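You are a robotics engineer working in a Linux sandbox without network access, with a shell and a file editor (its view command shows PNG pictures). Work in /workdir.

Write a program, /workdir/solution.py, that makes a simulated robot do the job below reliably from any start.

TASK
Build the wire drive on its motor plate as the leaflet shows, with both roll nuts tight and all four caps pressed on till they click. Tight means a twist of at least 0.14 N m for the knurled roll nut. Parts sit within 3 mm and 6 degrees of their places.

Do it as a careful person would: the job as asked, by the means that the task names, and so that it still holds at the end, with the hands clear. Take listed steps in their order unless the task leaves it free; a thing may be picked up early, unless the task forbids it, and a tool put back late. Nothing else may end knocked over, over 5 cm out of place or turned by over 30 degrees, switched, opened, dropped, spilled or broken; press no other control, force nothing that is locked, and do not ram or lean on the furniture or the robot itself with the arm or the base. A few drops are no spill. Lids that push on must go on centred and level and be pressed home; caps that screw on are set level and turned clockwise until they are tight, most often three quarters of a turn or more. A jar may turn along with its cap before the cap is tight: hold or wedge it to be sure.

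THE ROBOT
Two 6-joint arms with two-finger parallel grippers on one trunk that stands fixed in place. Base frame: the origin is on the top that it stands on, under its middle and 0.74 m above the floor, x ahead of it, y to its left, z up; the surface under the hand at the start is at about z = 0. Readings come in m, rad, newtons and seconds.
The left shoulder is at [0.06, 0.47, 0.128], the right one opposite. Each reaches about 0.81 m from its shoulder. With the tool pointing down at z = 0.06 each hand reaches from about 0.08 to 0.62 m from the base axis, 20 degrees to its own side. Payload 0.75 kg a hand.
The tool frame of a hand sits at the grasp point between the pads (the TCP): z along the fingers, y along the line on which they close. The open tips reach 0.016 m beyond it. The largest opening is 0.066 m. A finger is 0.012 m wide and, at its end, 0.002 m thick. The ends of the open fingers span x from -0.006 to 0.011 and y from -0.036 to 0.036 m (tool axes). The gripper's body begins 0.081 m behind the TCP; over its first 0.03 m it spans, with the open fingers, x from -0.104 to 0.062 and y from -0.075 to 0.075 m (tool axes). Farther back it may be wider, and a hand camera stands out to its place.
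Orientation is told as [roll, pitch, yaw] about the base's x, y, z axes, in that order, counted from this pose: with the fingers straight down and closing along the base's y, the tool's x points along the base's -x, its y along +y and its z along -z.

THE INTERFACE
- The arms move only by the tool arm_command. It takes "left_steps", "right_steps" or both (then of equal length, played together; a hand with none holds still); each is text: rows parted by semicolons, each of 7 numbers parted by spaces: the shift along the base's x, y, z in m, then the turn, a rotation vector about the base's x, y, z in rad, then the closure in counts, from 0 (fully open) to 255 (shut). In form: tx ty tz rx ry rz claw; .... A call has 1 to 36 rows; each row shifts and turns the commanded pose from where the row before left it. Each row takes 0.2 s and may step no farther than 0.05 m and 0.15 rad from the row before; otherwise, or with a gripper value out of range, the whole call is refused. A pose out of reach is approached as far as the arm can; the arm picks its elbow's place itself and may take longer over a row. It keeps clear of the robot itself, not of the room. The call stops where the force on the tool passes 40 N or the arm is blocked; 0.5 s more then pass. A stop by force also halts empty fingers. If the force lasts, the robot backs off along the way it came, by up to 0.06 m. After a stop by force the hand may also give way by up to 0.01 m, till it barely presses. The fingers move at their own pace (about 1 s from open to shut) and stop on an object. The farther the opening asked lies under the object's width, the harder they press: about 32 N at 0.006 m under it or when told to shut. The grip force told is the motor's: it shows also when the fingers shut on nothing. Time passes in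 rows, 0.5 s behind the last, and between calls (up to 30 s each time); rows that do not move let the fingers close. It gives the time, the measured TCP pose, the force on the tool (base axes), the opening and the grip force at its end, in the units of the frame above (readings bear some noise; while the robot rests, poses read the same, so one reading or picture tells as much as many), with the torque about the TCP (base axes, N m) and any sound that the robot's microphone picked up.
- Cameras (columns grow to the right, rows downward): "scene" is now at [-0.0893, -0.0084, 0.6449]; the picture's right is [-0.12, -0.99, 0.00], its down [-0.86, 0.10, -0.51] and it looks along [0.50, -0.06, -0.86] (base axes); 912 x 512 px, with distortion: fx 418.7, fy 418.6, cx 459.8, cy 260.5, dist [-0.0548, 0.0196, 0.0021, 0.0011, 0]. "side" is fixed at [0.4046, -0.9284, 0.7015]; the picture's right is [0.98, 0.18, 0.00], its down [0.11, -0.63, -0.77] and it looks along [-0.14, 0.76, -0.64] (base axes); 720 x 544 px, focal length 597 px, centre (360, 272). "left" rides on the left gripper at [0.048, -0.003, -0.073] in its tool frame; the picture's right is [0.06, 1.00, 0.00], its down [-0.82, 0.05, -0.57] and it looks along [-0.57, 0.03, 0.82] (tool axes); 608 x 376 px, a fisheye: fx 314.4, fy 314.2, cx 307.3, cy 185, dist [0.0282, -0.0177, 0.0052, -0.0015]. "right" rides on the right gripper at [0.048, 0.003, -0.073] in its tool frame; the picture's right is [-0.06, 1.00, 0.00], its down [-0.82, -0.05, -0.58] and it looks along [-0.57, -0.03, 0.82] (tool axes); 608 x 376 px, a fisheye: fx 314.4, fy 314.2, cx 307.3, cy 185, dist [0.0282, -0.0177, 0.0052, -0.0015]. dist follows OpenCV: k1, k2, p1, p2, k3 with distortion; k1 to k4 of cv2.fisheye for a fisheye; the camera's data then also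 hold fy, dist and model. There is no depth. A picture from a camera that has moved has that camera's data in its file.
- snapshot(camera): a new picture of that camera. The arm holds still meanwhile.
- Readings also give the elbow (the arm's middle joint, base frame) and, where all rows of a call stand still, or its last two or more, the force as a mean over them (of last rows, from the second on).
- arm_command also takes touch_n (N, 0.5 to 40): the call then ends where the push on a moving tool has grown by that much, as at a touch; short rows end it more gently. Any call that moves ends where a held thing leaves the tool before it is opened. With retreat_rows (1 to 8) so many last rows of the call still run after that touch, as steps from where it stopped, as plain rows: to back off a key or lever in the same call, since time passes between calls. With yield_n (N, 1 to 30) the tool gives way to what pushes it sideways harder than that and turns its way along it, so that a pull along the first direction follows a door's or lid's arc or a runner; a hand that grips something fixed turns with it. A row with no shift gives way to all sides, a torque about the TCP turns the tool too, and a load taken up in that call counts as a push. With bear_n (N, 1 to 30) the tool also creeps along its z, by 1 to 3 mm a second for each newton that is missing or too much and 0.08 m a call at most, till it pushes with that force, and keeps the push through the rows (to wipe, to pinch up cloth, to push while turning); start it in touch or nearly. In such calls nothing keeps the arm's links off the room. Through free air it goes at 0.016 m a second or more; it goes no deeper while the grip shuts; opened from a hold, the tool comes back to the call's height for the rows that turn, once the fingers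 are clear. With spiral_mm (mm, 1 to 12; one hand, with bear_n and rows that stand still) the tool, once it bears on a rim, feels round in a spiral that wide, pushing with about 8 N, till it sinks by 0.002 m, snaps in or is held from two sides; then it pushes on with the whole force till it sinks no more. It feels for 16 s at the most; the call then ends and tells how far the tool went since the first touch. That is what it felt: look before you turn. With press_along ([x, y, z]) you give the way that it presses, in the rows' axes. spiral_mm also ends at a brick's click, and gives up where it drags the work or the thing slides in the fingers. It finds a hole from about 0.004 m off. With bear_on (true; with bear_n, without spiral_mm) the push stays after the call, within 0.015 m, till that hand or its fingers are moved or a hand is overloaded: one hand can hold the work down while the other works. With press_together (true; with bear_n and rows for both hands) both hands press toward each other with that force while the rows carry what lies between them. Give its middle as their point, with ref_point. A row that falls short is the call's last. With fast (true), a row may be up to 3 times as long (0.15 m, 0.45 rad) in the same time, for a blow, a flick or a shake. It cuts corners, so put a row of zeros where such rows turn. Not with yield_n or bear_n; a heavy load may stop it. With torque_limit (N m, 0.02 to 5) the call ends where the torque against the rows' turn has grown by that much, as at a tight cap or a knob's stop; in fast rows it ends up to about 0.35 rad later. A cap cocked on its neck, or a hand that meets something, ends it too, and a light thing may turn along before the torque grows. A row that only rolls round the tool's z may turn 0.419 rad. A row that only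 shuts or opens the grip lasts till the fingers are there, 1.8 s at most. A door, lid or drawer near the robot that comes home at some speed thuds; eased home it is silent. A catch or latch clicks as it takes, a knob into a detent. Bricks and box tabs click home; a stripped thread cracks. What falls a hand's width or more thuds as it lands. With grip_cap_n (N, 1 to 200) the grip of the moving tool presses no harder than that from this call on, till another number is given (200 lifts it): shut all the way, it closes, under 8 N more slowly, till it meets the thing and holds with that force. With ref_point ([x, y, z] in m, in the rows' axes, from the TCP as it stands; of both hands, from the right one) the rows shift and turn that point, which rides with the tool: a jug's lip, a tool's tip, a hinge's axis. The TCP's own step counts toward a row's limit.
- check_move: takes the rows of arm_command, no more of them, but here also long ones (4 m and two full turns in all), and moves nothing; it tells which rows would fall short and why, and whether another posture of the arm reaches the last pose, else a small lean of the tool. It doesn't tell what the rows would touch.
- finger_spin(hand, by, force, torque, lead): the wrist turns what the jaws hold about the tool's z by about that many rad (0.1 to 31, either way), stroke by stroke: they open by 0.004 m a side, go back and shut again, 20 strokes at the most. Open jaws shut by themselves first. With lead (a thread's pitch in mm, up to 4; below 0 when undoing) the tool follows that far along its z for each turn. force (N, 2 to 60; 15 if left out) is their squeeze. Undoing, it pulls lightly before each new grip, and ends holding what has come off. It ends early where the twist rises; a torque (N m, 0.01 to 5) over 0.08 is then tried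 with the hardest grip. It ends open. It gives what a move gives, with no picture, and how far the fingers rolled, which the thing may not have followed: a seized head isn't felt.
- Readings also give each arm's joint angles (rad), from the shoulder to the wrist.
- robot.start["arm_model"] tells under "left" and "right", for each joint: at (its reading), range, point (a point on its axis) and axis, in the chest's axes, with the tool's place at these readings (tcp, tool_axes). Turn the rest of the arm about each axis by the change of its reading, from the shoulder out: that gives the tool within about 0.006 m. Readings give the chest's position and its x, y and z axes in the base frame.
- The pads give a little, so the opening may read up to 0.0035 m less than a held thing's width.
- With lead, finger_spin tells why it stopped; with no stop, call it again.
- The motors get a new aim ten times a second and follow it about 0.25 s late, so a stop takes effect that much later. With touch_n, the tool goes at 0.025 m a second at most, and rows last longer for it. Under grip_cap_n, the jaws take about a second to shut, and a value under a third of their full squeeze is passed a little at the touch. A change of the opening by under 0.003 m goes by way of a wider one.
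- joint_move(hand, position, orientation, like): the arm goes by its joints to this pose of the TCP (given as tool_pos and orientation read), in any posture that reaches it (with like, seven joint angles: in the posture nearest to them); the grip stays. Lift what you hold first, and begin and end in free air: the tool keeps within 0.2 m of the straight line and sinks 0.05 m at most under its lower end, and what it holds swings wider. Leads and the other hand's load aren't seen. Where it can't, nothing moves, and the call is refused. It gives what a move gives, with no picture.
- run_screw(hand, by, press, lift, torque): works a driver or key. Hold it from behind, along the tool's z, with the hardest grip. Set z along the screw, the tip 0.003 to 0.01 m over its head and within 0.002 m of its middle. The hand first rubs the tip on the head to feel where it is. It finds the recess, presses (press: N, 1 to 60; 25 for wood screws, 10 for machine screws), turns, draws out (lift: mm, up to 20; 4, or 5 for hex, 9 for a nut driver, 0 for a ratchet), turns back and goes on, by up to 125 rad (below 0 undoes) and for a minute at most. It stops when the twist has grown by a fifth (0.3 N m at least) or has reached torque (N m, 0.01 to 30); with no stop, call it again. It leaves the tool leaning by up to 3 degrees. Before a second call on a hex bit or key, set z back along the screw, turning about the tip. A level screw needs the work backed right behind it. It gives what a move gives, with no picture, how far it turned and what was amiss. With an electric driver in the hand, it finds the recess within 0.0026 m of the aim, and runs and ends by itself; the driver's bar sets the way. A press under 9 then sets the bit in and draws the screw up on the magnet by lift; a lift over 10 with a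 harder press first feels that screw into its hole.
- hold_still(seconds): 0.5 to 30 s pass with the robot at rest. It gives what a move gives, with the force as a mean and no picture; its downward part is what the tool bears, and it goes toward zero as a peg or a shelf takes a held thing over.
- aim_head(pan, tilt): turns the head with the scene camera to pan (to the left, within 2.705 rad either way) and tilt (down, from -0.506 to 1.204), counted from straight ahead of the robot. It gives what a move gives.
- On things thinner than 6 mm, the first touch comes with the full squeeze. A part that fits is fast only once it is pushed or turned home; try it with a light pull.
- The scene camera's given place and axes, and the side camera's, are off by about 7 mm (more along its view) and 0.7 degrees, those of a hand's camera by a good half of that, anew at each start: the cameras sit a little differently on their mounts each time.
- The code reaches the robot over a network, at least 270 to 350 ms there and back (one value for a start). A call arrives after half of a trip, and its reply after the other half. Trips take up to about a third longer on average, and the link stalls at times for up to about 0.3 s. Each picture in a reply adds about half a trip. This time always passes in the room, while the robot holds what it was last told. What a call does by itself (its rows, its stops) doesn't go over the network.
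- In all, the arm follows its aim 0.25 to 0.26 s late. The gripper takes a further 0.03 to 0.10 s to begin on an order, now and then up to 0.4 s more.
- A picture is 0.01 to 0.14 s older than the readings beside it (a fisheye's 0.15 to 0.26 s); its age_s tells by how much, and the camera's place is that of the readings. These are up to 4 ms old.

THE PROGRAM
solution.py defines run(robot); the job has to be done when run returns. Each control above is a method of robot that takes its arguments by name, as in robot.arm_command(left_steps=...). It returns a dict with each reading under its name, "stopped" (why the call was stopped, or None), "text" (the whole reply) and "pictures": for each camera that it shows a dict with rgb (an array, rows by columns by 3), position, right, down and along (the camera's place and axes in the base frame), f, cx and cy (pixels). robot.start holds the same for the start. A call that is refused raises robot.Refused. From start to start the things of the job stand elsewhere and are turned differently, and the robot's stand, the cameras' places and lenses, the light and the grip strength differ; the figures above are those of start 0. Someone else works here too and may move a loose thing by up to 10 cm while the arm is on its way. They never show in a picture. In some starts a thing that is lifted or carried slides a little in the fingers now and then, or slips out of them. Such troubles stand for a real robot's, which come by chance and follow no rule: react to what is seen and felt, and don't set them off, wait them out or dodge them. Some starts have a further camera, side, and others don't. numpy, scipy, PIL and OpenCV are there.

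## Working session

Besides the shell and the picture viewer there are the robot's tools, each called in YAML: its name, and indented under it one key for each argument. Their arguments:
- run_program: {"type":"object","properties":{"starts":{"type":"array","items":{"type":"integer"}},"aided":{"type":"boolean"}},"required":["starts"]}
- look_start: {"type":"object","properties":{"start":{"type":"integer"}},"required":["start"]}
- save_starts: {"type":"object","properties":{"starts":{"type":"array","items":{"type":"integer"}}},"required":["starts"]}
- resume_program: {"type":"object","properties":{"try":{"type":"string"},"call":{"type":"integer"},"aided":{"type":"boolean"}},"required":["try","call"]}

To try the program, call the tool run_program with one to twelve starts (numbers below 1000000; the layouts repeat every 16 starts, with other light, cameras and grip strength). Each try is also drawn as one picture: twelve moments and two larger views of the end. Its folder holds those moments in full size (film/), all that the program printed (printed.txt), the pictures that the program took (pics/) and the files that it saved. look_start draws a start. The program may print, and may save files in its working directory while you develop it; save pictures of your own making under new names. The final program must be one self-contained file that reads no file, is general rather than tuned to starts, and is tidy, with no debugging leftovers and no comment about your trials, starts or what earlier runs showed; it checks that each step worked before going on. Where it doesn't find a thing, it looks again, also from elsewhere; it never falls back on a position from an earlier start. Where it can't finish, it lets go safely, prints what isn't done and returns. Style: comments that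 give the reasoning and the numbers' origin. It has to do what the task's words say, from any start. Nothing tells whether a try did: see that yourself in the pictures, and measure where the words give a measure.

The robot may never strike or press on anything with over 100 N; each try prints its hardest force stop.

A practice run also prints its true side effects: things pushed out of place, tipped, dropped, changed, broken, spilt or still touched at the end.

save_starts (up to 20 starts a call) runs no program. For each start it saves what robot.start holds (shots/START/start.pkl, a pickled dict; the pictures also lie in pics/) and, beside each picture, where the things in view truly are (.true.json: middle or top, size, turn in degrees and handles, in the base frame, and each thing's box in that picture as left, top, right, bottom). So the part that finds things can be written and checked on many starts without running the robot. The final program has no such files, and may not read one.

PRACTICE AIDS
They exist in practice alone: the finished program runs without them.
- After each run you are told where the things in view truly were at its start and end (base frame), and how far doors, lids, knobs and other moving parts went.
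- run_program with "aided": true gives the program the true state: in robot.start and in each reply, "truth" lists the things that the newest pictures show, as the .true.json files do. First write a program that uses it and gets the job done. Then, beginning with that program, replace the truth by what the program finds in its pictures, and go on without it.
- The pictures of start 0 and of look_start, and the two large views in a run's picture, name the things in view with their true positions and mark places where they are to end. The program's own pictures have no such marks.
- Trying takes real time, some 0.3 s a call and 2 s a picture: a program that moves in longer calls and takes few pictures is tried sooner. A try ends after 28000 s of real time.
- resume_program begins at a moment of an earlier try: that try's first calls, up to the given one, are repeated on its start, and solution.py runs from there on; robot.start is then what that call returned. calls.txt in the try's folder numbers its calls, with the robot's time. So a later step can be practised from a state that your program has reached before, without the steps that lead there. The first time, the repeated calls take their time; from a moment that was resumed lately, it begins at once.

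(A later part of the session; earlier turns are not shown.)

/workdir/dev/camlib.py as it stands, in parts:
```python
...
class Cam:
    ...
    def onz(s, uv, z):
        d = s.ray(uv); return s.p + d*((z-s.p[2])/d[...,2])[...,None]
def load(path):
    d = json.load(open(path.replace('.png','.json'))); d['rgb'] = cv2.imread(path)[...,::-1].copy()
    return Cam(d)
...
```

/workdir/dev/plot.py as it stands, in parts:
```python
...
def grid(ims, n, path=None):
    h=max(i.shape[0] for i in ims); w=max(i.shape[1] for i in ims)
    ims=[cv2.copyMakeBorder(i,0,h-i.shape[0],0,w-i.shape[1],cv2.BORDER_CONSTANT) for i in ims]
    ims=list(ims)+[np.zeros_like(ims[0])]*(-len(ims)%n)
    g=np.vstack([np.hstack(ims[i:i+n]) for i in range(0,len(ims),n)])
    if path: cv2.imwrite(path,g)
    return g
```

View /workdir/tmp/a.png

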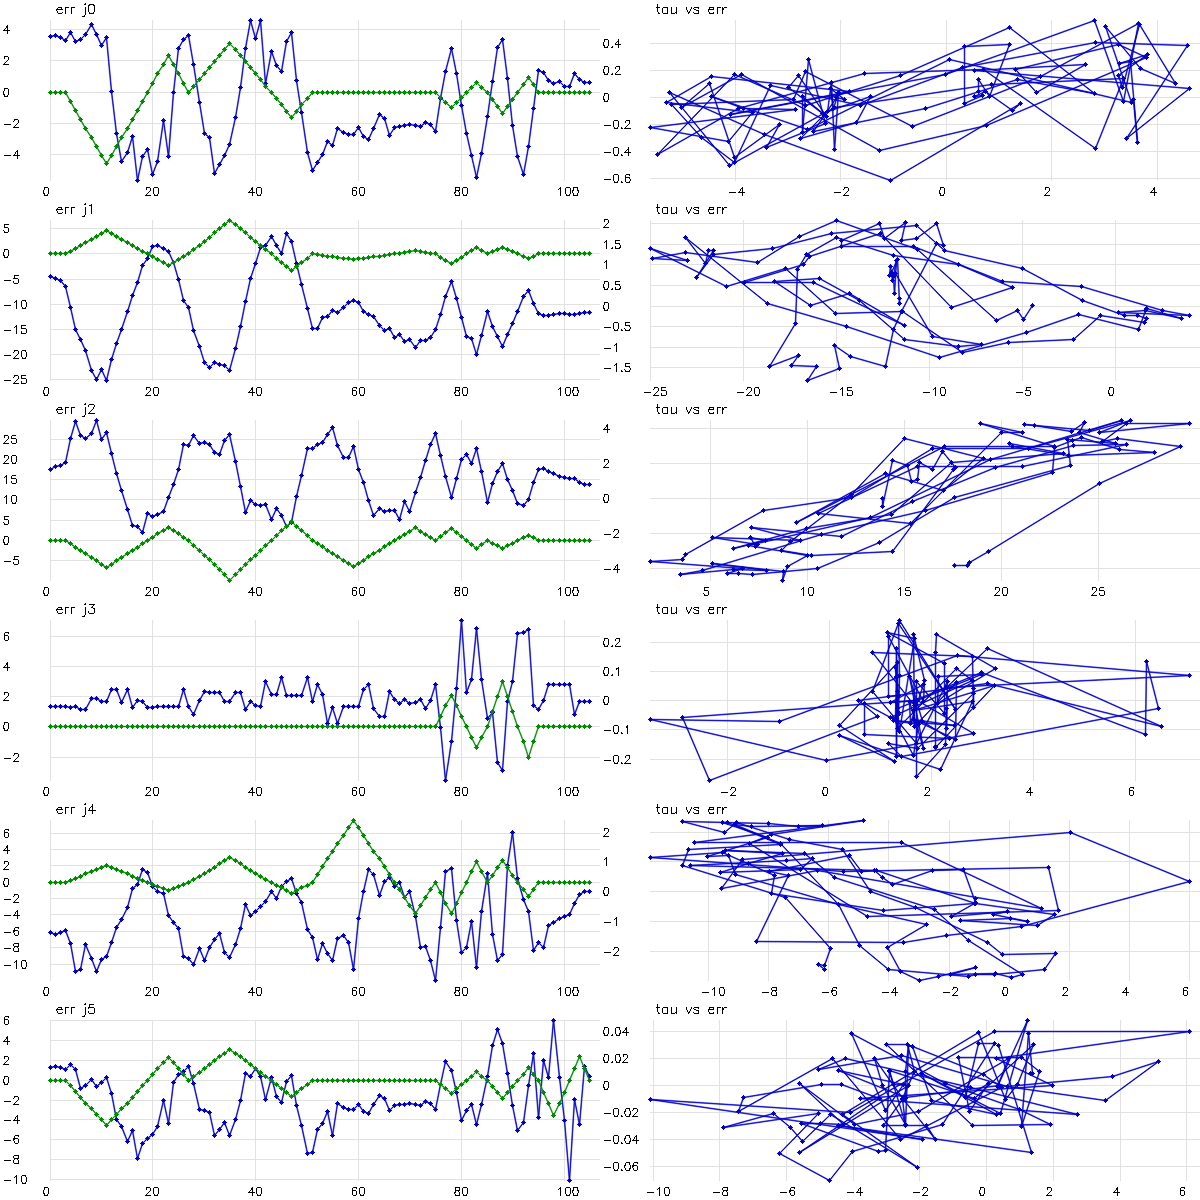

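```bash
mkdir -p /workdir/src && cd /workdir/src && cat > a_geometry.py <<'EOF'
import math

import cv2
import numpy as np

MM = 0.001
DEG = math.pi / 180
UP = np.array([0.0, 0.0, 1.0])
FINGERS_DOWN = np.diag([-1.0, 1.0, -1.0])      # the tool's axes at roll = pitch = yaw = 0


# ----------------------------------------------------------------------------------------------
# Poses (4 x 4 matrices) and cameras
# ----------------------------------------------------------------------------------------------

def rot(vector):
    return cv2.Rodrigues(np.asarray(vector, float))[0]


def rot_x(angle):
    return rot([angle, 0, 0])


def rot_y(angle):
    return rot([0, angle, 0])


def rot_z(angle):
    return rot([0, 0, angle])


def rotvec(matrix):
    skew = np.array([matrix[2, 1] - matrix[1, 2], matrix[0, 2] - matrix[2, 0], matrix[1, 0] - matrix[0, 1]]) / 2
    sine, cosine = np.linalg.norm(skew), (np.trace(matrix) - 1) / 2
    if cosine < -0.99:
        return cv2.Rodrigues(np.ascontiguousarray(matrix))[0].ravel()
    return skew if sine < 1e-9 else skew * math.atan2(sine, cosine) / sine


def pose(position=(0, 0, 0), rotation=None):
    result = np.eye(4)
    result[:3, 3] = position
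    if rotation is not None:
        result[:3, :3] = rotation
    return result


def inverse(frame):
    return pose(-frame[:3, :3].T @ frame[:3, 3], frame[:3, :3].T)


def apply(frame, points):
    return np.asarray(points, float) @ frame[:3, :3].T + frame[:3, 3]


def shifted(frame, shift):
    return pose(frame[:3, 3] + shift, frame[:3, :3])


def nudged(frame, step):
    """The frame after a small step (shift, turn) that is given in its own axes."""
    return frame @ pose(step[:3], rot(step[3:]))


def step_between(first, second):
    """The step that `nudged` needs to get from the first frame to the second."""
    relative = inverse(first) @ second
    return np.r_[relative[:3, 3], rotvec(relative[:3, :3])]


def yaw_of(frame):
    return math.atan2(frame[1, 0], frame[0, 0])


def wrap(angle, period=2 * math.pi):
    return (angle + period / 2) % period - period / 2


def unit(vectors):
    vectors = np.asarray(vectors, float)
    return vectors / (np.linalg.norm(vectors, axis=-1, keepdims=True) + 1e-12)


class Picture:
    """A picture with its lens. `told` is the camera's pose as the robot gives it."""

    def __init__(self, data):
        self.rgb = np.ascontiguousarray(data["rgb"], dtype=np.uint8)
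        self.height, self.width = self.rgb.shape[:2]
        left, _, right = np.linalg.svd(np.array([data["right"], data["down"], data["along"]], float).T)
        self.told = pose(data["position"], left @ right)
        self.focal = np.array([data["f"], data.get("fy", data["f"])], float)
        self.centre = np.array([data["cx"], data["cy"]], float)
        self.dist = np.array(data.get("dist", np.zeros(5)), float)
        self.fisheye = data.get("model") == "fisheye"

    def project(self, points):
        """Pixels of points that are given in the camera's axes."""
        k = self.dist
        if self.fisheye:
            radius = np.hypot(points[..., 0], points[..., 1]) + 1e-12
            angle = np.minimum(np.arctan2(radius, points[..., 2]), 1.5)
            a2 = angle * angle
            scale = angle * (1 + a2 * (k[0] + a2 * (k[1] + a2 * (k[2] + a2 * k[3])))) / radius
            plane = scale[..., None] * points[..., :2]
        else:
            depth = np.maximum(points[..., 2], 0.02)
            x, y = points[..., 0] / depth, points[..., 1] / depth
            r2 = np.minimum(x * x + y * y, 4.0)
            gain = 1 + r2 * (k[0] + r2 * (k[1] + r2 * k[4]))
            plane = np.stack([x * gain + 2 * k[2] * x * y + k[3] * (r2 + 2 * x * x),
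                              y * gain + k[2] * (r2 + 2 * y * y) + 2 * k[3] * x * y], -1)
        return plane * self.focal + self.centre

    def rays(self, pixels):
        """Unit rays through pixels, in the camera's axes."""
        plane = (np.asarray(pixels, float) - self.centre) / self.focal
        k = self.dist
        if self.fisheye:
            bent = np.linalg.norm(plane, axis=-1) + 1e-12
            angle = bent
            for _ in range(5):
                a2 = angle * angle
                angle = bent / (1 + a2 * (k[0] + a2 * (k[1] + a2 * (k[2] + a2 * k[3]))))
            return np.concatenate([plane * (np.sin(angle) / bent)[..., None], np.cos(angle)[..., None]], -1)
        flat = cv2.undistortPoints(plane.reshape(-1, 1, 2), np.eye(3), k).reshape(plane.shape)
        return unit(np.concatenate([flat, np.ones_like(flat[..., :1])], -1))


# ----------------------------------------------------------------------------------------------
# The arm's kinematics
# ----------------------------------------------------------------------------------------------

class Kinematics:
    """Waist, shoulder, elbow and a spherical wrist, with lengths and limits from robot.start."""

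    JOINTS = [0, 1, 3, 4, 5, 6]                # the third entry of arm_model is a dummy
    AXES = (2, 1, 1, 2, 1, 2)                  # each joint turns about its link's z or y

    def __init__(self, start, side):
        model = start["arm_model"][side]
        chest = np.array(start["chest position"], float)
        points = np.array(model["point"], float)[self.JOINTS] + chest
        left, _, right = np.linalg.svd(np.array(model["tool_axes"], float).T)
        tool = pose(np.array(model["tcp"]) + chest, left @ right)
        self.shoulder = points[1]
        self.upper_arm = np.linalg.norm(points[2] - points[1])
        self.forearm = np.linalg.norm(points[4] - points[2])
        self.hand = np.linalg.norm(tool[:3, 3] - points[4])
        angles = self.solve(tool)
        signs = np.sign(np.sum(self.jacobian(angles)[3:].T * np.array(model["axis"])[self.JOINTS], axis=1))
        room = np.array(model["range"])[self.JOINTS] - np.array(model["at"])[self.JOINTS, None]
        self.limits = np.sort(angles[:, None] + signs[:, None] * room, axis=1)

    def links(self, angles):
        """The frame behind each joint, and last the tool's."""
        frames, frame = [], pose(self.shoulder)
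        for axis, length, angle in zip(self.AXES, (0, 0, self.upper_arm, self.forearm, 0, 0), angles):
            c, s = math.cos(angle), math.sin(angle)
            if axis == 2:
                frame = frame @ np.array([[c, -s, 0, 0], [s, c, 0, 0], [0, 0, 1, length], [0, 0, 0, 1]])
            else:
                frame = frame @ np.array([[c, 0, s, 0], [0, 1, 0, 0], [-s, 0, c, length], [0, 0, 0, 1]])
            frames.append(frame)
        return frames + [shifted(frame, frame[:3, 2] * self.hand)]

    def tool(self, angles):
        return self.links(angles)[-1]

    def jacobian(self, angles):
        frames = self.links(angles)
        axes = np.array([frame[:3, axis] for frame, axis in zip(frames, self.AXES)])
        levers = frames[-1][:3, 3] - np.array([frame[:3, 3] for frame in frames[:6]])
        return np.vstack([np.cross(axes, levers).T, axes.T])

    def solve(self, tool):
        """Joint angles with the elbow up, or None out of reach."""
        wrist = tool[:3, 3] - tool[:3, 2] * self.hand - self.shoulder
        cosine = (wrist @ wrist - self.upper_arm ** 2 - self.forearm ** 2) / (2 * self.upper_arm * self.forearm)
        if cosine > 1.01:
            return None
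        elbow = math.acos(min(cosine, 0.9999))
        waist = math.atan2(wrist[1], wrist[0])
        shoulder = (math.atan2(math.hypot(wrist[0], wrist[1]), wrist[2])
                    - math.atan2(self.forearm * math.sin(elbow), self.upper_arm + self.forearm * math.cos(elbow)))
        rest = (rot_z(waist) @ rot_y(shoulder + elbow)).T @ tool[:3, :3]
        return np.array([waist, shoulder, elbow, math.atan2(rest[1, 2], rest[0, 2]),
                         math.acos(np.clip(rest[2, 2], -1, 1)), math.atan2(rest[2, 1], -rest[2, 0])])

    def within_limits(self, angles, margin):
        return (angles is not None and np.all(angles > self.limits[:, 0] + margin)
                and np.all(angles < self.limits[:, 1] - margin))
EOF
cat > ../dev/collect_arm.py <<'EOF'
import pickle, time
PLAY = np.array([4.0, 12.0, 10.0, 4.5, 5.0, 4.0]) * 1e-3
LOG=[]
def told_pose(reply, side):
    r,p,y = reply[side+'_orientation']
    return pose(reply[side+'_tool_pos'], rot_z(y)@rot_y(p)@rot_x(r)@FINGERS_DOWN)
class Arm:
    def __init__(s, robot, side):
        s.robot=robot; s.side=side; s.kin=Kinematics(robot.start, side); s.lead=np.zeros(6); s.claw=0; s.take(robot.start)
    def take(s, r):
        s.reply=r; s.told=told_pose(r,s.side); s.q=s.kin.solve(s.told)
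    def path(s, qs, hold=0, eps=0.0008, **kw):
        prev=s.kin.tool(s.q+s.lead); rows=[]; lead=s.lead.copy(); ref=s.q.copy()
        for q in qs:
            d=q-ref; mv=np.abs(d)>eps
            lead[mv]=np.sign(d[mv])*PLAY[mv]; ref[mv]=q[mv]
            T=s.kin.tool(ref+lead); dp=T[:3,3]-prev[:3,3]; dr=rotvec(T[:3,:3]@prev[:3,:3].T); prev=T
            n=int(max(np.linalg.norm(dp)/0.049,np.linalg.norm(dr)/0.149))+1
            rows+=[np.r_[dp/n,dr/n,s.claw]]*n
        rows+=[np.r_[np.zeros(6),s.claw]]*hold
        for i in range(0,len(rows),36):
            r=s.robot.arm_command(**{s.side+'_steps':'; '.join(' '.join('%.6f'%v for v in r) for r in rows[i:i+36])},**kw)
            if r['stopped']: print(r['stopped']); break
        q0=s.q; s.take(r); s.lead=lead
        r=dict(r); r.pop('pictures'); r.pop('truth',None)
        LOG.append(dict(kind='move',side=s.side,q0=q0,goal=qs[-1],q=s.q,lead=lead,rows=np.array(rows),reply=r))
    def go(s, T, **kw):
        q=s.kin.solve(T)
        if not s.kin.within_limits(q,0.12): return False
        st=step_between(s.told,T)
        n=int(max(np.linalg.norm(st[:3])/0.035,np.abs(q-s.q).max()/0.12))+1
        s.path([s.q+(q-s.q)*(i+1)/n for i in range(n)],**kw); return True
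    def snap(s, tag, cam=None):
        r=s.robot.snapshot(camera=cam or s.side)
        d=dict(r['pictures'][cam or s.side]); d.pop('rgb')
        LOG.append(dict(kind='pic',tag=tag,side=s.side,cam=cam or s.side,q=s.q,told=s.told,data=d,width=s.reply[s.side+'_gripper_width'],reply={k:v for k,v in s.reply.items() if k not in('pictures','truth')}))
def down(p,yaw=0,pitch=0,roll=0): return pose(p,rot_z(yaw)@rot_y(pitch)@rot_x(roll)@FINGERS_DOWN)
EOF
cd ../dev; python3 -c "
from camlib import *
for s,uv in ((0,(485,232)),(2,(434,182)),(3,(427,230)),(15,(430,272)),(5,(488,282))):
    print(s,load(f'../shots/{s}/pics/000_scene.png').onz(np.array(uv,float),0.07).round(3), pickle.load(open(f'../shots/{s}/start.pkl','rb'))['left_tool_pos'] if (pickle:=__import__('pickle')) else 0, pickle.load(open(f'../shots/{s}/start.pkl','rb'))['right_tool_pos'])
import sys; sys.path.insert(0,'../src')
from a_geometry import *
st=pickle.load(open(f'../shots/0/start.pkl','rb'))
for side in ('left','right'):
    k=Kinematics(st,side); print(k.limits.round(2).tolist(),k.upper_arm,k.forearm,k.hand,k.shoulder)
import json,glob
P=[]
for i in range(16):
    st=pickle.load(open(f'../shots/{i}/start.pkl','rb'))
    T=json.load(open(f'../shots/{i}/pics/000_scene.true.json'))['things']
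    c=np.array([t['centre'] for t in T]); d=np.hypot(c[:,0]-0.06,np.abs(c[:,1])-0.47)
    print(i,c.min(0),c.max(0),d.min().round(3),d.max().round(3),np.hypot(c[:,0],c[:,1]).min().round(3),st['left_tool_pos'],st['right_tool_pos'],st['right_orientation'])
"
```

```text
0 [ 0.295 -0.096  0.07 ] [0.3676, 0.3184, 0.2557] [0.2859, -0.0408, 0.2753]
2 [0.306 0.055 0.07 ] [0.287, 0.396, 0.3417] [0.3008, -0.4697, 0.3255]
3 [ 0.274 -0.002  0.07 ] [0.256, 0.369, 0.3109] [0.3005, -0.4692, 0.3249]
15 [0.345 0.061 0.07 ] [0.3097, 0.3229, 0.2935] [0.3007, -0.4702, 0.3248]
5 [ 0.183 -0.154  0.07 ] [0.2927, 0.1986, 0.309] [0.2864, -0.0397, 0.2535]
[[-3.05, 3.05], [-1.62, 1.42], [-0.16, 2.91], [-3.05, 3.05], [-1.83, 2.2], [-3.06, 3.05]] 0.3058367211438156 0.3000278153771747 0.1997181514034215 [0.0599 0.47   0.1282]
[[-3.05, 3.05], [-1.62, 1.42], [-0.16, 2.91], [-3.06, 3.05], [-1.83, 2.2], [-3.05, 3.05]] 0.30584458471583237 0.30005687794149966 0.19973046838176697 [ 0.0599 -0.47    0.1282]
0 [ 0.103 -0.53   0.006] [0.555 0.395 0.015] 0.142 0.569 0.141 [0.3676, 0.3184, 0.2557] [0.2859, -0.0408, 0.2753] [-0.016, 0.009, 0.003]
1 [ 0.099 -0.328  0.006] [0.619 0.586 0.015] 0.154 0.565 0.167 [0.2863, 0.3056, 0.3161] [0.3006, -0.4697, 0.325] [-0.002, 0.012, -0.002]
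2 [ 0.133 -0.489  0.006] [0.522 0.572 0.015] 0.138 0.51 0.202 [0.287, 0.396, 0.3417] [0.3008, -0.4697, 0.3255] [0.0, 0.011, 0.003]
3 [ 0.129 -0.351  0.006] [0.516 0.481 0.015] 0.153 0.56 0.146 [0.256, 0.369, 0.3109] [0.3005, -0.4692, 0.3249] [0.002, 0.012, 0.0]
4 [ 0.087 -0.516  0.006] [0.556 0.421 0.015] 0.166 0.61 0.102 [0.4006, 0.3215, 0.2553] [0.2871, -0.0293, 0.2536] [-0.014, 0.007, 0.005]
5 [-0.05  -0.632  0.006] [0.435 0.327 0.015] 0.167 0.474 0.14 [0.2927, 0.1986, 0.309] [0.2864, -0.0397, 0.2535] [-0.014, 0.009, 0.003]
6 [ 0.078 -0.526  0.006] [0.579 0.295 0.015] 0.16 0.558 0.144 [0.3455, 0.2342, 0.2551] [0.2863, -0.0377, 0.2532] [-0.014, 0.009, 0.003]
7 [ 0.077 -0.526  0.006] [0.52  0.407 0.015] 0.17 0.592 0.223 [0.3369, 0.2471, 0.2553] [0.3408, -0.0908, 0.2536] [-0.014, 0.011, 0.002]
8 [ 0.123 -0.564  0.006] [0.557 0.369 0.015] 0.17 0.538 0.265 [0.3061, 0.1764, 0.2759] [0.2777, -0.0772, 0.2973] [-0.014, 0.009, 0.004]
9 [ 0.08  -0.535  0.006] [0.566 0.295 0.015] 0.216 0.588 0.145 [0.3461, 0.2341, 0.2554] [0.2861, -0.0378, 0.2537] [-0.016, 0.007, 0.004]
10 [ 0.178 -0.565  0.006] [0.559 0.406 0.015] 0.194 0.579 0.207 [0.2835, 0.2115, 0.3254] [0.3699, -0.6614, 0.2657] [0.014, 0.026, -0.005]
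11 [ 0.097 -0.521  0.006] [0.571 0.345 0.015] 0.179 0.523 0.194 [0.297, 0.1915, 0.255] [0.2886, -0.0196, 0.2504] [-0.021, 0.01, 0.004]
12 [ 0.146 -0.534  0.006] [0.529 0.392 0.015] 0.165 0.574 0.148 [0.3131, 0.1637, 0.2543] [0.3381, -0.1002, 0.2543] [-0.012, 0.009, 0.005]
13 [ 0.111 -0.481  0.006] [0.587 0.417 0.015] 0.161 0.539 0.23 [0.3622, 0.4333, 0.3229] [0.2884, -0.02, 0.2536] [-0.014, 0.008, 0.004]
14 [ 0.122 -0.495  0.006] [0.652 0.369 0.015] 0.202 0.601 0.217 [0.3724, 0.2656, 0.2553] [0.2824, -0.0602, 0.2776] [-0.014, 0.009, 0.005]
15 [ 0.108 -0.388  0.006] [0.562 0.503 0.015] 0.177 0.525 0.13 [0.3097, 0.3229, 0.2935] [0.3007, -0.4702, 0.3248] [0.002, 0.012, 0.001]
```

```bash
cd /workdir && cat src/a_geometry.py dev/collect_arm.py > solution.py; cat >> solution.py <<'EOF'
def run(robot):
    t0=time.time()
    key=round(robot.start['left_tool_pos'][0],2)
    C=np.array({0.37:(0.295,-0.096),0.29:(0.306,0.055),0.26:(0.274,-0.002),0.31:(0.345,0.061)}[key])
    rng=np.random.default_rng(int(key*100))
    arms={s:Arm(robot,s) for s in ('left','right')}; sg={'left':1,'right':-1}
    def park(a): a.go(down([0.3,0.5*sg[a.side],0.24]))
    def up(a,z): 
        T=a.told.copy(); T[2,3]=z
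        if not a.go(T):
            d=unit(np.r_[T[:2,3]-a.kin.shoulder[:2],0]); a.go(shifted(T,-d*0.05)) or a.go(shifted(T,-d*0.1))
    try:
        for a in arms.values(): park(a)
        for pan,tilt in ((0,1.0),(0.5,1.0),(-0.5,1.0)):
            robot.aim_head(pan=pan,tilt=tilt); a.snap('scene','scene')
        for side,a in arms.items():
            az=math.atan2(C[1]-0.47*sg[side],C[0]-0.06); d=np.array([math.cos(az),math.sin(az)])
            a.go(down([*(C-d*0.08),0.2],az))
            for yaw in np.linspace(-2.6,2.6,30):
                for k in range(200):
                    h=np.array([math.cos(az+yaw),math.sin(az+yaw)])
                    z=rng.uniform(0.14,0.19); pitch=rng.uniform(-0.3,0.3)
                    if a.go(down([*(C+[0.015,0]+rng.uniform(-1,1,2)*[0.04,0.07]+h*(z-0.07)*(pitch-0.3)),z],az+yaw,pitch,rng.uniform(-.12,.12))):
                        a.snap('plate'); break
            T=down([*(C-d*0.04),0.14],0)
            a.go(T); a.snap('step')
            for k in range(14):
                a.go(shifted(T,rng.uniform(-1,1,3)*0.003)); a.snap('step')
            a.go(down([0.3,0.4*sg[side],0.2]))
            a.go(down([0.3,0.4*sg[side],0.12],0,0.5))
            for c in (0,60,120,180,220,255,0):
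                a.claw=c; a.path([a.q]); a.snap('finger%d'%c)
            for t in robot.start['truth']:
                p=np.array(t['centre'])
                if p[1]*sg[side]<0: continue
                if abs(p[1]-C[1])<0.3 and p[0]>C[0]+0.06 or abs(p[1]-C[1])<0.2 and p[0]>C[0]-0.15 or np.hypot(*p[:2])<0.13 or np.linalg.norm(p[:2]-a.kin.shoulder[:2])<0.2: continue
                az=math.atan2(p[1]-0.47*sg[side],p[0]-0.06)
                up(a,0.15)
                if not a.go(down([p[0],p[1],0.15],az-1.6)): continue
                for yaw,pitch,z in ((-1.6,0,0.055),(-0.5,0.4,0.055),(0.5,-0.4,0.055),(1.6,0,0.07)):
                    h=np.array([math.cos(az+yaw),math.sin(az+yaw)])
                    if a.go(down([*(p[:2]+h*(z-0.01)*(pitch-0.3)),z],az+yaw,pitch)): a.snap(dict(t))
            up(a,0.2); park(a)
        if key==0.37:
            r,l=arms['right'],arms['left']
            r.go(down([0.2,-0.04,0.2],-0.3))
            l.go(down([0.19,0.05,0.26],-math.pi/2,-0.9))
            for c in (0,180):
                r.claw=c
                for yaw in (0,0.78,1.57,2.35,3.14)[::1 if c==0 else -1]:
                    r.go(down([0.2,-0.08,0.17],yaw)); l.path([l.q]); l.snap('gripper')
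    finally:
        pickle.dump(LOG,open('log.pkl','wb'))
        print(t0,time.time()-t0)
EOF
```

```text
(no output)
```

run_program:
  starts: [0,2,3,15]
  aided: true

```text
start 0: the program ran to its end; ended at 457 s after 321 calls; force stops 0; side effects: none; picture: runs/005_start0/film.png
truly, at the start (base frame, m): motor pinion middle [0.103, 0.097, 0.012], turned -104.0 degrees; inlet guide middle [0.116, 0.222, 0.015], turned -121.0 degrees; middle guide middle [0.196, -0.221, 0.015], turned -36.0 degrees; outlet guide middle [0.118, -0.34, 0.015], turned 168.0 degrees; drive gear middle [0.555, 0.208, 0.011], turned 159.0 degrees; grooved feed roll middle [0.474, 0.191, 0.006], turned 82.0 degrees; pressure arm middle [0.413, -0.024, 0.015], turned 78.0 degrees; smooth pressure roll middle [0.422, 0.395, 0.006], turned -24.0 degrees; spring tensioner middle [0.365, 0.125, 0.011], turned -171.0 degrees; drive gear middle [0.327, -0.486, 0.011], turned 146.0 degrees; grooved feed roll middle [0.229, -0.53, 0.006], turned 15.0 degrees; pressure arm middle [0.387, -0.286, 0.015], turned 37.0 degrees; smooth pressure roll middle [0.427, -0.104, 0.006], turned -177.0 degrees; spring tensioner middle [0.238, -0.334, 0.011], turned -103.0 degrees; knurled roll nut middle [0.404, 0.313, 0.008], turned 161.0 degrees; pivot cap middle [0.274, 0.233, 0.007], turned 142.0 degrees
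truly, at the end (base frame, m): motor pinion middle [0.103, 0.097, 0.012], turned -104.0 degrees; inlet guide middle [0.116, 0.222, 0.015], turned -121.0 degrees; middle guide middle [0.196, -0.221, 0.015], turned -36.0 degrees; outlet guide middle [0.118, -0.34, 0.015], turned 168.0 degrees; grooved feed roll middle [0.474, 0.191, 0.006], turned 82.0 degrees; pressure arm middle [0.413, -0.024, 0.015], turned 78.0 degrees; smooth pressure roll middle [0.422, 0.395, 0.006], turned -24.0 degrees; spring tensioner middle [0.365, 0.125, 0.011], turned -171.0 degrees; drive gear middle [0.327, -0.486, 0.011], turned 146.0 degrees; grooved feed roll middle [0.229, -0.53, 0.006], turned 15.0 degrees; pressure arm middle [0.387, -0.286, 0.015], turned 37.0 degrees; smooth pressure roll middle [0.427, -0.104, 0.006], turned -177.0 degrees; spring tensioner middle [0.238, -0.334, 0.011], turned -103.0 degrees; knurled roll nut middle [0.404, 0.313, 0.008], turned 161.0 degrees; pivot cap middle [0.274, 0.233, 0.007], turned 142.0 degrees; roll cap middle [0.542, 0.292, 0.007], turned -179.0 degrees
1797946148.2987814 406.59582114219666

start 2: the program ran to its end; ended at 495 s after 336 calls; force stops 0; side effects: none; picture: runs/005_start2/film.png
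truly, at the start (base frame, m): motor pinion middle [0.246, 0.396, 0.012], turned -132.0 degrees; inlet guide middle [0.339, 0.257, 0.015], turned -153.0 degrees; middle guide middle [0.375, -0.113, 0.015], turned 90.0 degrees; outlet guide middle [0.2, -0.16, 0.015], turned -125.0 degrees; drive gear middle [0.15, 0.366, 0.011], turned 83.0 degrees; grooved feed roll middle [0.446, 0.137, 0.006], turned -14.0 degrees; pressure arm middle [0.444, 0.28, 0.015], turned 30.0 degrees; smooth pressure roll middle [0.133, 0.26, 0.006], turned -177.0 degrees; spring tensioner middle [0.522, 0.395, 0.011], turned 32.0 degrees; drive gear middle [0.18, 0.091, 0.011], turned -57.0 degrees; grooved feed roll middle [0.335, -0.29, 0.006], turned -150.0 degrees; pressure arm middle [0.342, -0.2, 0.015], turned 92.0 degrees; smooth pressure roll middle [0.25, -0.379, 0.006], turned -6.0 degrees; spring tensioner middle [0.435, -0.489, 0.011], turned -127.0 degrees; knurled roll nut middle [0.314, 0.572, 0.008], turned -101.0 degrees; pivot cap middle [0.471, 0.46, 0.007], turned 74.0 degrees
truly, at the end (base frame, m): motor pinion middle [0.246, 0.396, 0.012], turned -132.0 degrees; inlet guide middle [0.339, 0.257, 0.015], turned -153.0 degrees; middle guide middle [0.375, -0.113, 0.015], turned 90.0 degrees; outlet guide middle [0.2, -0.16, 0.015], turned -125.0 degrees; drive gear middle [0.15, 0.366, 0.011], turned 83.0 degrees; grooved feed roll middle [0.446, 0.137, 0.006], turned -14.0 degrees; pressure arm middle [0.444, 0.28, 0.015], turned 30.0 degrees; smooth pressure roll middle [0.133, 0.26, 0.006], turned -177.0 degrees; spring tensioner middle [0.522, 0.395, 0.011], turned 32.0 degrees; drive gear middle [0.18, 0.091, 0.011], turned -57.0 degrees; grooved feed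 roll middle [0.335, -0.29, 0.006], turned -150.0 degrees; pressure arm middle [0.342, -0.2, 0.015], turned 92.0 degrees; smooth pressure roll middle [0.25, -0.379, 0.006], turned -6.0 degrees; spring tensioner middle [0.435, -0.489, 0.011], turned -127.0 degrees; knurled roll nut middle [0.314, 0.572, 0.008], turned -101.0 degrees; pivot cap middle [0.471, 0.46, 0.007], turned 74.0 degrees
1797946141.96591 419.3254497051239

start 3: the program ran to its end; ended at 417 s after 306 calls; force stops 0; side effects: none; picture: runs/005_start3/film.png
truly, at the start (base frame, m): motor pinion middle [0.129, 0.27, 0.012], turned 59.0 degrees; inlet guide middle [0.272, 0.199, 0.015], turned 85.0 degrees; middle guide middle [0.516, -0.351, 0.015], turned 158.0 degrees; outlet guide middle [0.304, -0.331, 0.015], turned 40.0 degrees; drive gear middle [0.351, 0.158, 0.011], turned -48.0 degrees; grooved feed roll middle [0.48, 0.481, 0.006], turned 61.0 degrees; pressure arm middle [0.406, 0.268, 0.015], turned 94.0 degrees; smooth pressure roll middle [0.182, 0.378, 0.006], turned 75.0 degrees; spring tensioner middle [0.319, 0.443, 0.011], turned 0.0 degrees; drive gear middle [0.402, -0.112, 0.011], turned -37.0 degrees; grooved feed roll middle [0.139, -0.045, 0.006], turned 46.0 degrees; pressure arm middle [0.434, -0.27, 0.015], turned -30.0 degrees; smooth pressure roll middle [0.417, 0.039, 0.006], turned 121.0 degrees; spring tensioner middle [0.13, -0.306, 0.011], turned 174.0 degrees; knurled roll nut middle [0.216, 0.252, 0.008], turned 29.0 degrees; pivot cap middle [0.444, 0.387, 0.007], turned -63.0 degrees
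truly, at the end (base frame, m): motor pinion middle [0.129, 0.27, 0.012], turned 59.0 degrees; inlet guide middle [0.272, 0.199, 0.015], turned 85.0 degrees; middle guide middle [0.516, -0.351, 0.015], turned 158.0 degrees; outlet guide middle [0.304, -0.331, 0.015], turned 40.0 degrees; drive gear middle [0.351, 0.158, 0.011], turned -48.0 degrees; grooved feed roll middle [0.48, 0.481, 0.006], turned 61.0 degrees; pressure arm middle [0.406, 0.268, 0.015], turned 94.0 degrees; smooth pressure roll middle [0.182, 0.378, 0.006], turned 75.0 degrees; spring tensioner middle [0.319, 0.443, 0.011], turned 0.0 degrees; drive gear middle [0.402, -0.112, 0.011], turned -37.0 degrees; grooved feed roll middle [0.139, -0.045, 0.006], turned 46.0 degrees; pressure arm middle [0.434, -0.27, 0.015], turned -30.0 degrees; smooth pressure roll middle [0.417, 0.039, 0.006], turned 121.0 degrees; spring tensioner middle [0.13, -0.306, 0.011], turned 174.0 degrees; knurled roll nut middle [0.216, 0.252, 0.008], turned 29.0 degrees; pivot cap middle [0.444, 0.387, 0.007], turned -63.0 degrees
1797946143.1828246 370.05044651031494

start 15: the program ran to its end; ended at 538 s after 347 calls; force stops 0; side effects: none; picture: runs/005_start15/film.png
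truly, at the start (base frame, m): motor pinion middle [0.413, 0.401, 0.012], turned 167.0 degrees; inlet guide middle [0.562, 0.317, 0.015], turned -31.0 degrees; middle guide middle [0.497, -0.25, 0.015], turned -2.0 degrees; outlet guide middle [0.517, -0.334, 0.015], turned -15.0 degrees; drive gear middle [0.279, 0.445, 0.011], turned 119.0 degrees; grooved feed roll middle [0.553, 0.473, 0.006], turned 158.0 degrees; pressure arm middle [0.314, 0.236, 0.015], turned -37.0 degrees; smooth pressure roll middle [0.311, 0.322, 0.006], turned -94.0 degrees; spring tensioner middle [0.448, 0.503, 0.011], turned 129.0 degrees; drive gear middle [0.23, -0.242, 0.011], turned -16.0 degrees; grooved feed roll middle [0.111, -0.068, 0.006], turned -122.0 degrees; pressure arm middle [0.399, -0.388, 0.015], turned 157.0 degrees; smooth pressure roll middle [0.108, -0.3, 0.006], turned -177.0 degrees; spring tensioner middle [0.323, -0.168, 0.011], turned 133.0 degrees; knurled roll nut middle [0.431, 0.234, 0.008], turned -151.0 degrees; pivot cap middle [0.225, 0.343, 0.007], turned 154.0 degrees
truly, at the end (base frame, m): motor pinion middle [0.413, 0.401, 0.012], turned 167.0 degrees; inlet guide middle [0.562, 0.317, 0.015], turned -31.0 degrees; middle guide middle [0.497, -0.25, 0.015], turned -2.0 degrees; outlet guide middle [0.517, -0.334, 0.015], turned -15.0 degrees; drive gear middle [0.287, 0.541, 0.011], turned 117.0 degrees; grooved feed roll middle [0.553, 0.473, 0.006], turned 158.0 degrees; pressure arm middle [0.314, 0.236, 0.015], turned -37.0 degrees; smooth pressure roll middle [0.311, 0.322, 0.006], turned -94.0 degrees; spring tensioner middle [0.448, 0.503, 0.011], turned 129.0 degrees; drive gear middle [0.23, -0.242, 0.011], turned -16.0 degrees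; grooved feed roll middle [0.111, -0.068, 0.006], turned -122.0 degrees; pressure arm middle [0.399, -0.388, 0.015], turned 157.0 degrees; smooth pressure roll middle [0.108, -0.3, 0.006], turned -177.0 degrees; spring tensioner middle [0.323, -0.168, 0.011], turned 133.0 degrees; knurled roll nut middle [0.431, 0.234, 0.008], turned -151.0 degrees; pivot cap middle [0.225, 0.343, 0.007], turned 154.0 degrees
1797946144.1273358 436.71136689186096
```

```bash
cd /workdir/dev && cat > data.py <<'EOF'
import sys, pickle, glob, json, os
sys.path.insert(0,'/workdir/src'); sys.path.insert(0,'/workdir/dev')
import numpy as np, cv2
np.set_printoptions(precision=3,suppress=True,linewidth=200)
def pics(run):
    L=[l for l in pickle.load(open(f'/workdir/runs/{run}/log.pkl','rb')) if l['kind']=='pic']
    fs=sorted([f for f in glob.glob(f'/workdir/runs/{run}/pics/*.png') if not os.path.basename(f).startswith('000_')],key=lambda f:int(os.path.basename(f).split('_')[0]))
    assert len(fs)==len(L),(len(fs),len(L))
    for l,f in zip(L,fs): l['file']=f
    return L
def rgb(l): return cv2.imread(l['file'])[...,::-1].copy()
def picdata(l): return dict(l['data'],rgb=rgb(l))
def gam(i): return np.clip(255*(i/255.)**0.75*1.1,0,255).astype('uint8')
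EOF
python3 -c "
from data import *
from plot import *
from a_geometry import *
best={}
for s in (0,2,3,15):
    L=pickle.load(open(f'/workdir/runs/005_start{s}/log.pkl','rb'))
    e=np.array([l['q']-l['goal'] for l in L if l['kind']=='move' and np.abs(l['goal']-l['q0']).max()<0.03 and np.abs(l['goal']-l['q0']).max()>0.001])
    print(s,'small',e.std(0)*1000, 'large',np.array([l['q']-l['goal'] for l in L if l['kind']=='move' and np.abs(l['goal']-l['q0']).max()>0.03]).std(0)*1000)
    for l in pics(f'005_start{s}'):
        if isinstance(l['tag'],dict): best.setdefault(l['tag']['name'],[]).append((s,l))
print({k:len(v) for k,v in best.items()})
ims=[]
for k,v in best.items():
    v=[x for x in v if x[0]==3] + [x for x in v if x[0]==15]+[x for x in v if x[0]==0]
    for s,l in v[:4]:
        p=Picture(picdata(l)); c=p.project(apply(inverse(p.told),l['tag']['centre']))
        r=int(max(l['tag']['size'])*1500+22)
        im=cv2.getRectSubPix(p.rgb,(2*r,2*r),tuple(map(float,c)))[::-1,::-1,::-1]
        ims.append(cv2.resize(gam(im),(225,225),interpolation=cv2.INTER_CUBIC))
grid(ims,8,'../tmp/a.png')
g=[gam(rgb(l))[::-1,::-1,::-1][:,100:500] for l in pics('005_start0') if l['tag']=='gripper']
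grid(g,5,'../tmp/b.png')
"
```

```text
0 small [3.463 1.982 6.723 3.195 5.171 5.276] large [ 9.305 17.805 30.74  11.547 30.42  88.206]
2 small [2.734 5.206 9.927 3.455 6.614 3.368] large [ 7.808 12.676 19.788 15.746 17.884 14.421]
3 small [ 3.658  4.244 10.017  4.655  7.139  4.624] large [ 7.156 16.074 27.2    9.569 20.198 10.252]
15 small [ 3.979  5.166 15.348  3.478  8.461  4.971] large [ 7.286 16.008 28.362 10.597 20.967 71.333]
{'motor pinion': 16, 'inlet guide': 12, 'drive gear': 15, 'smooth pressure roll': 16, 'knurled roll nut': 12, 'pivot cap': 16, 'spring tensioner': 24, 'outlet guide': 12, 'grooved feed roll': 16, 'pressure arm': 8, 'middle guide': 8}
```

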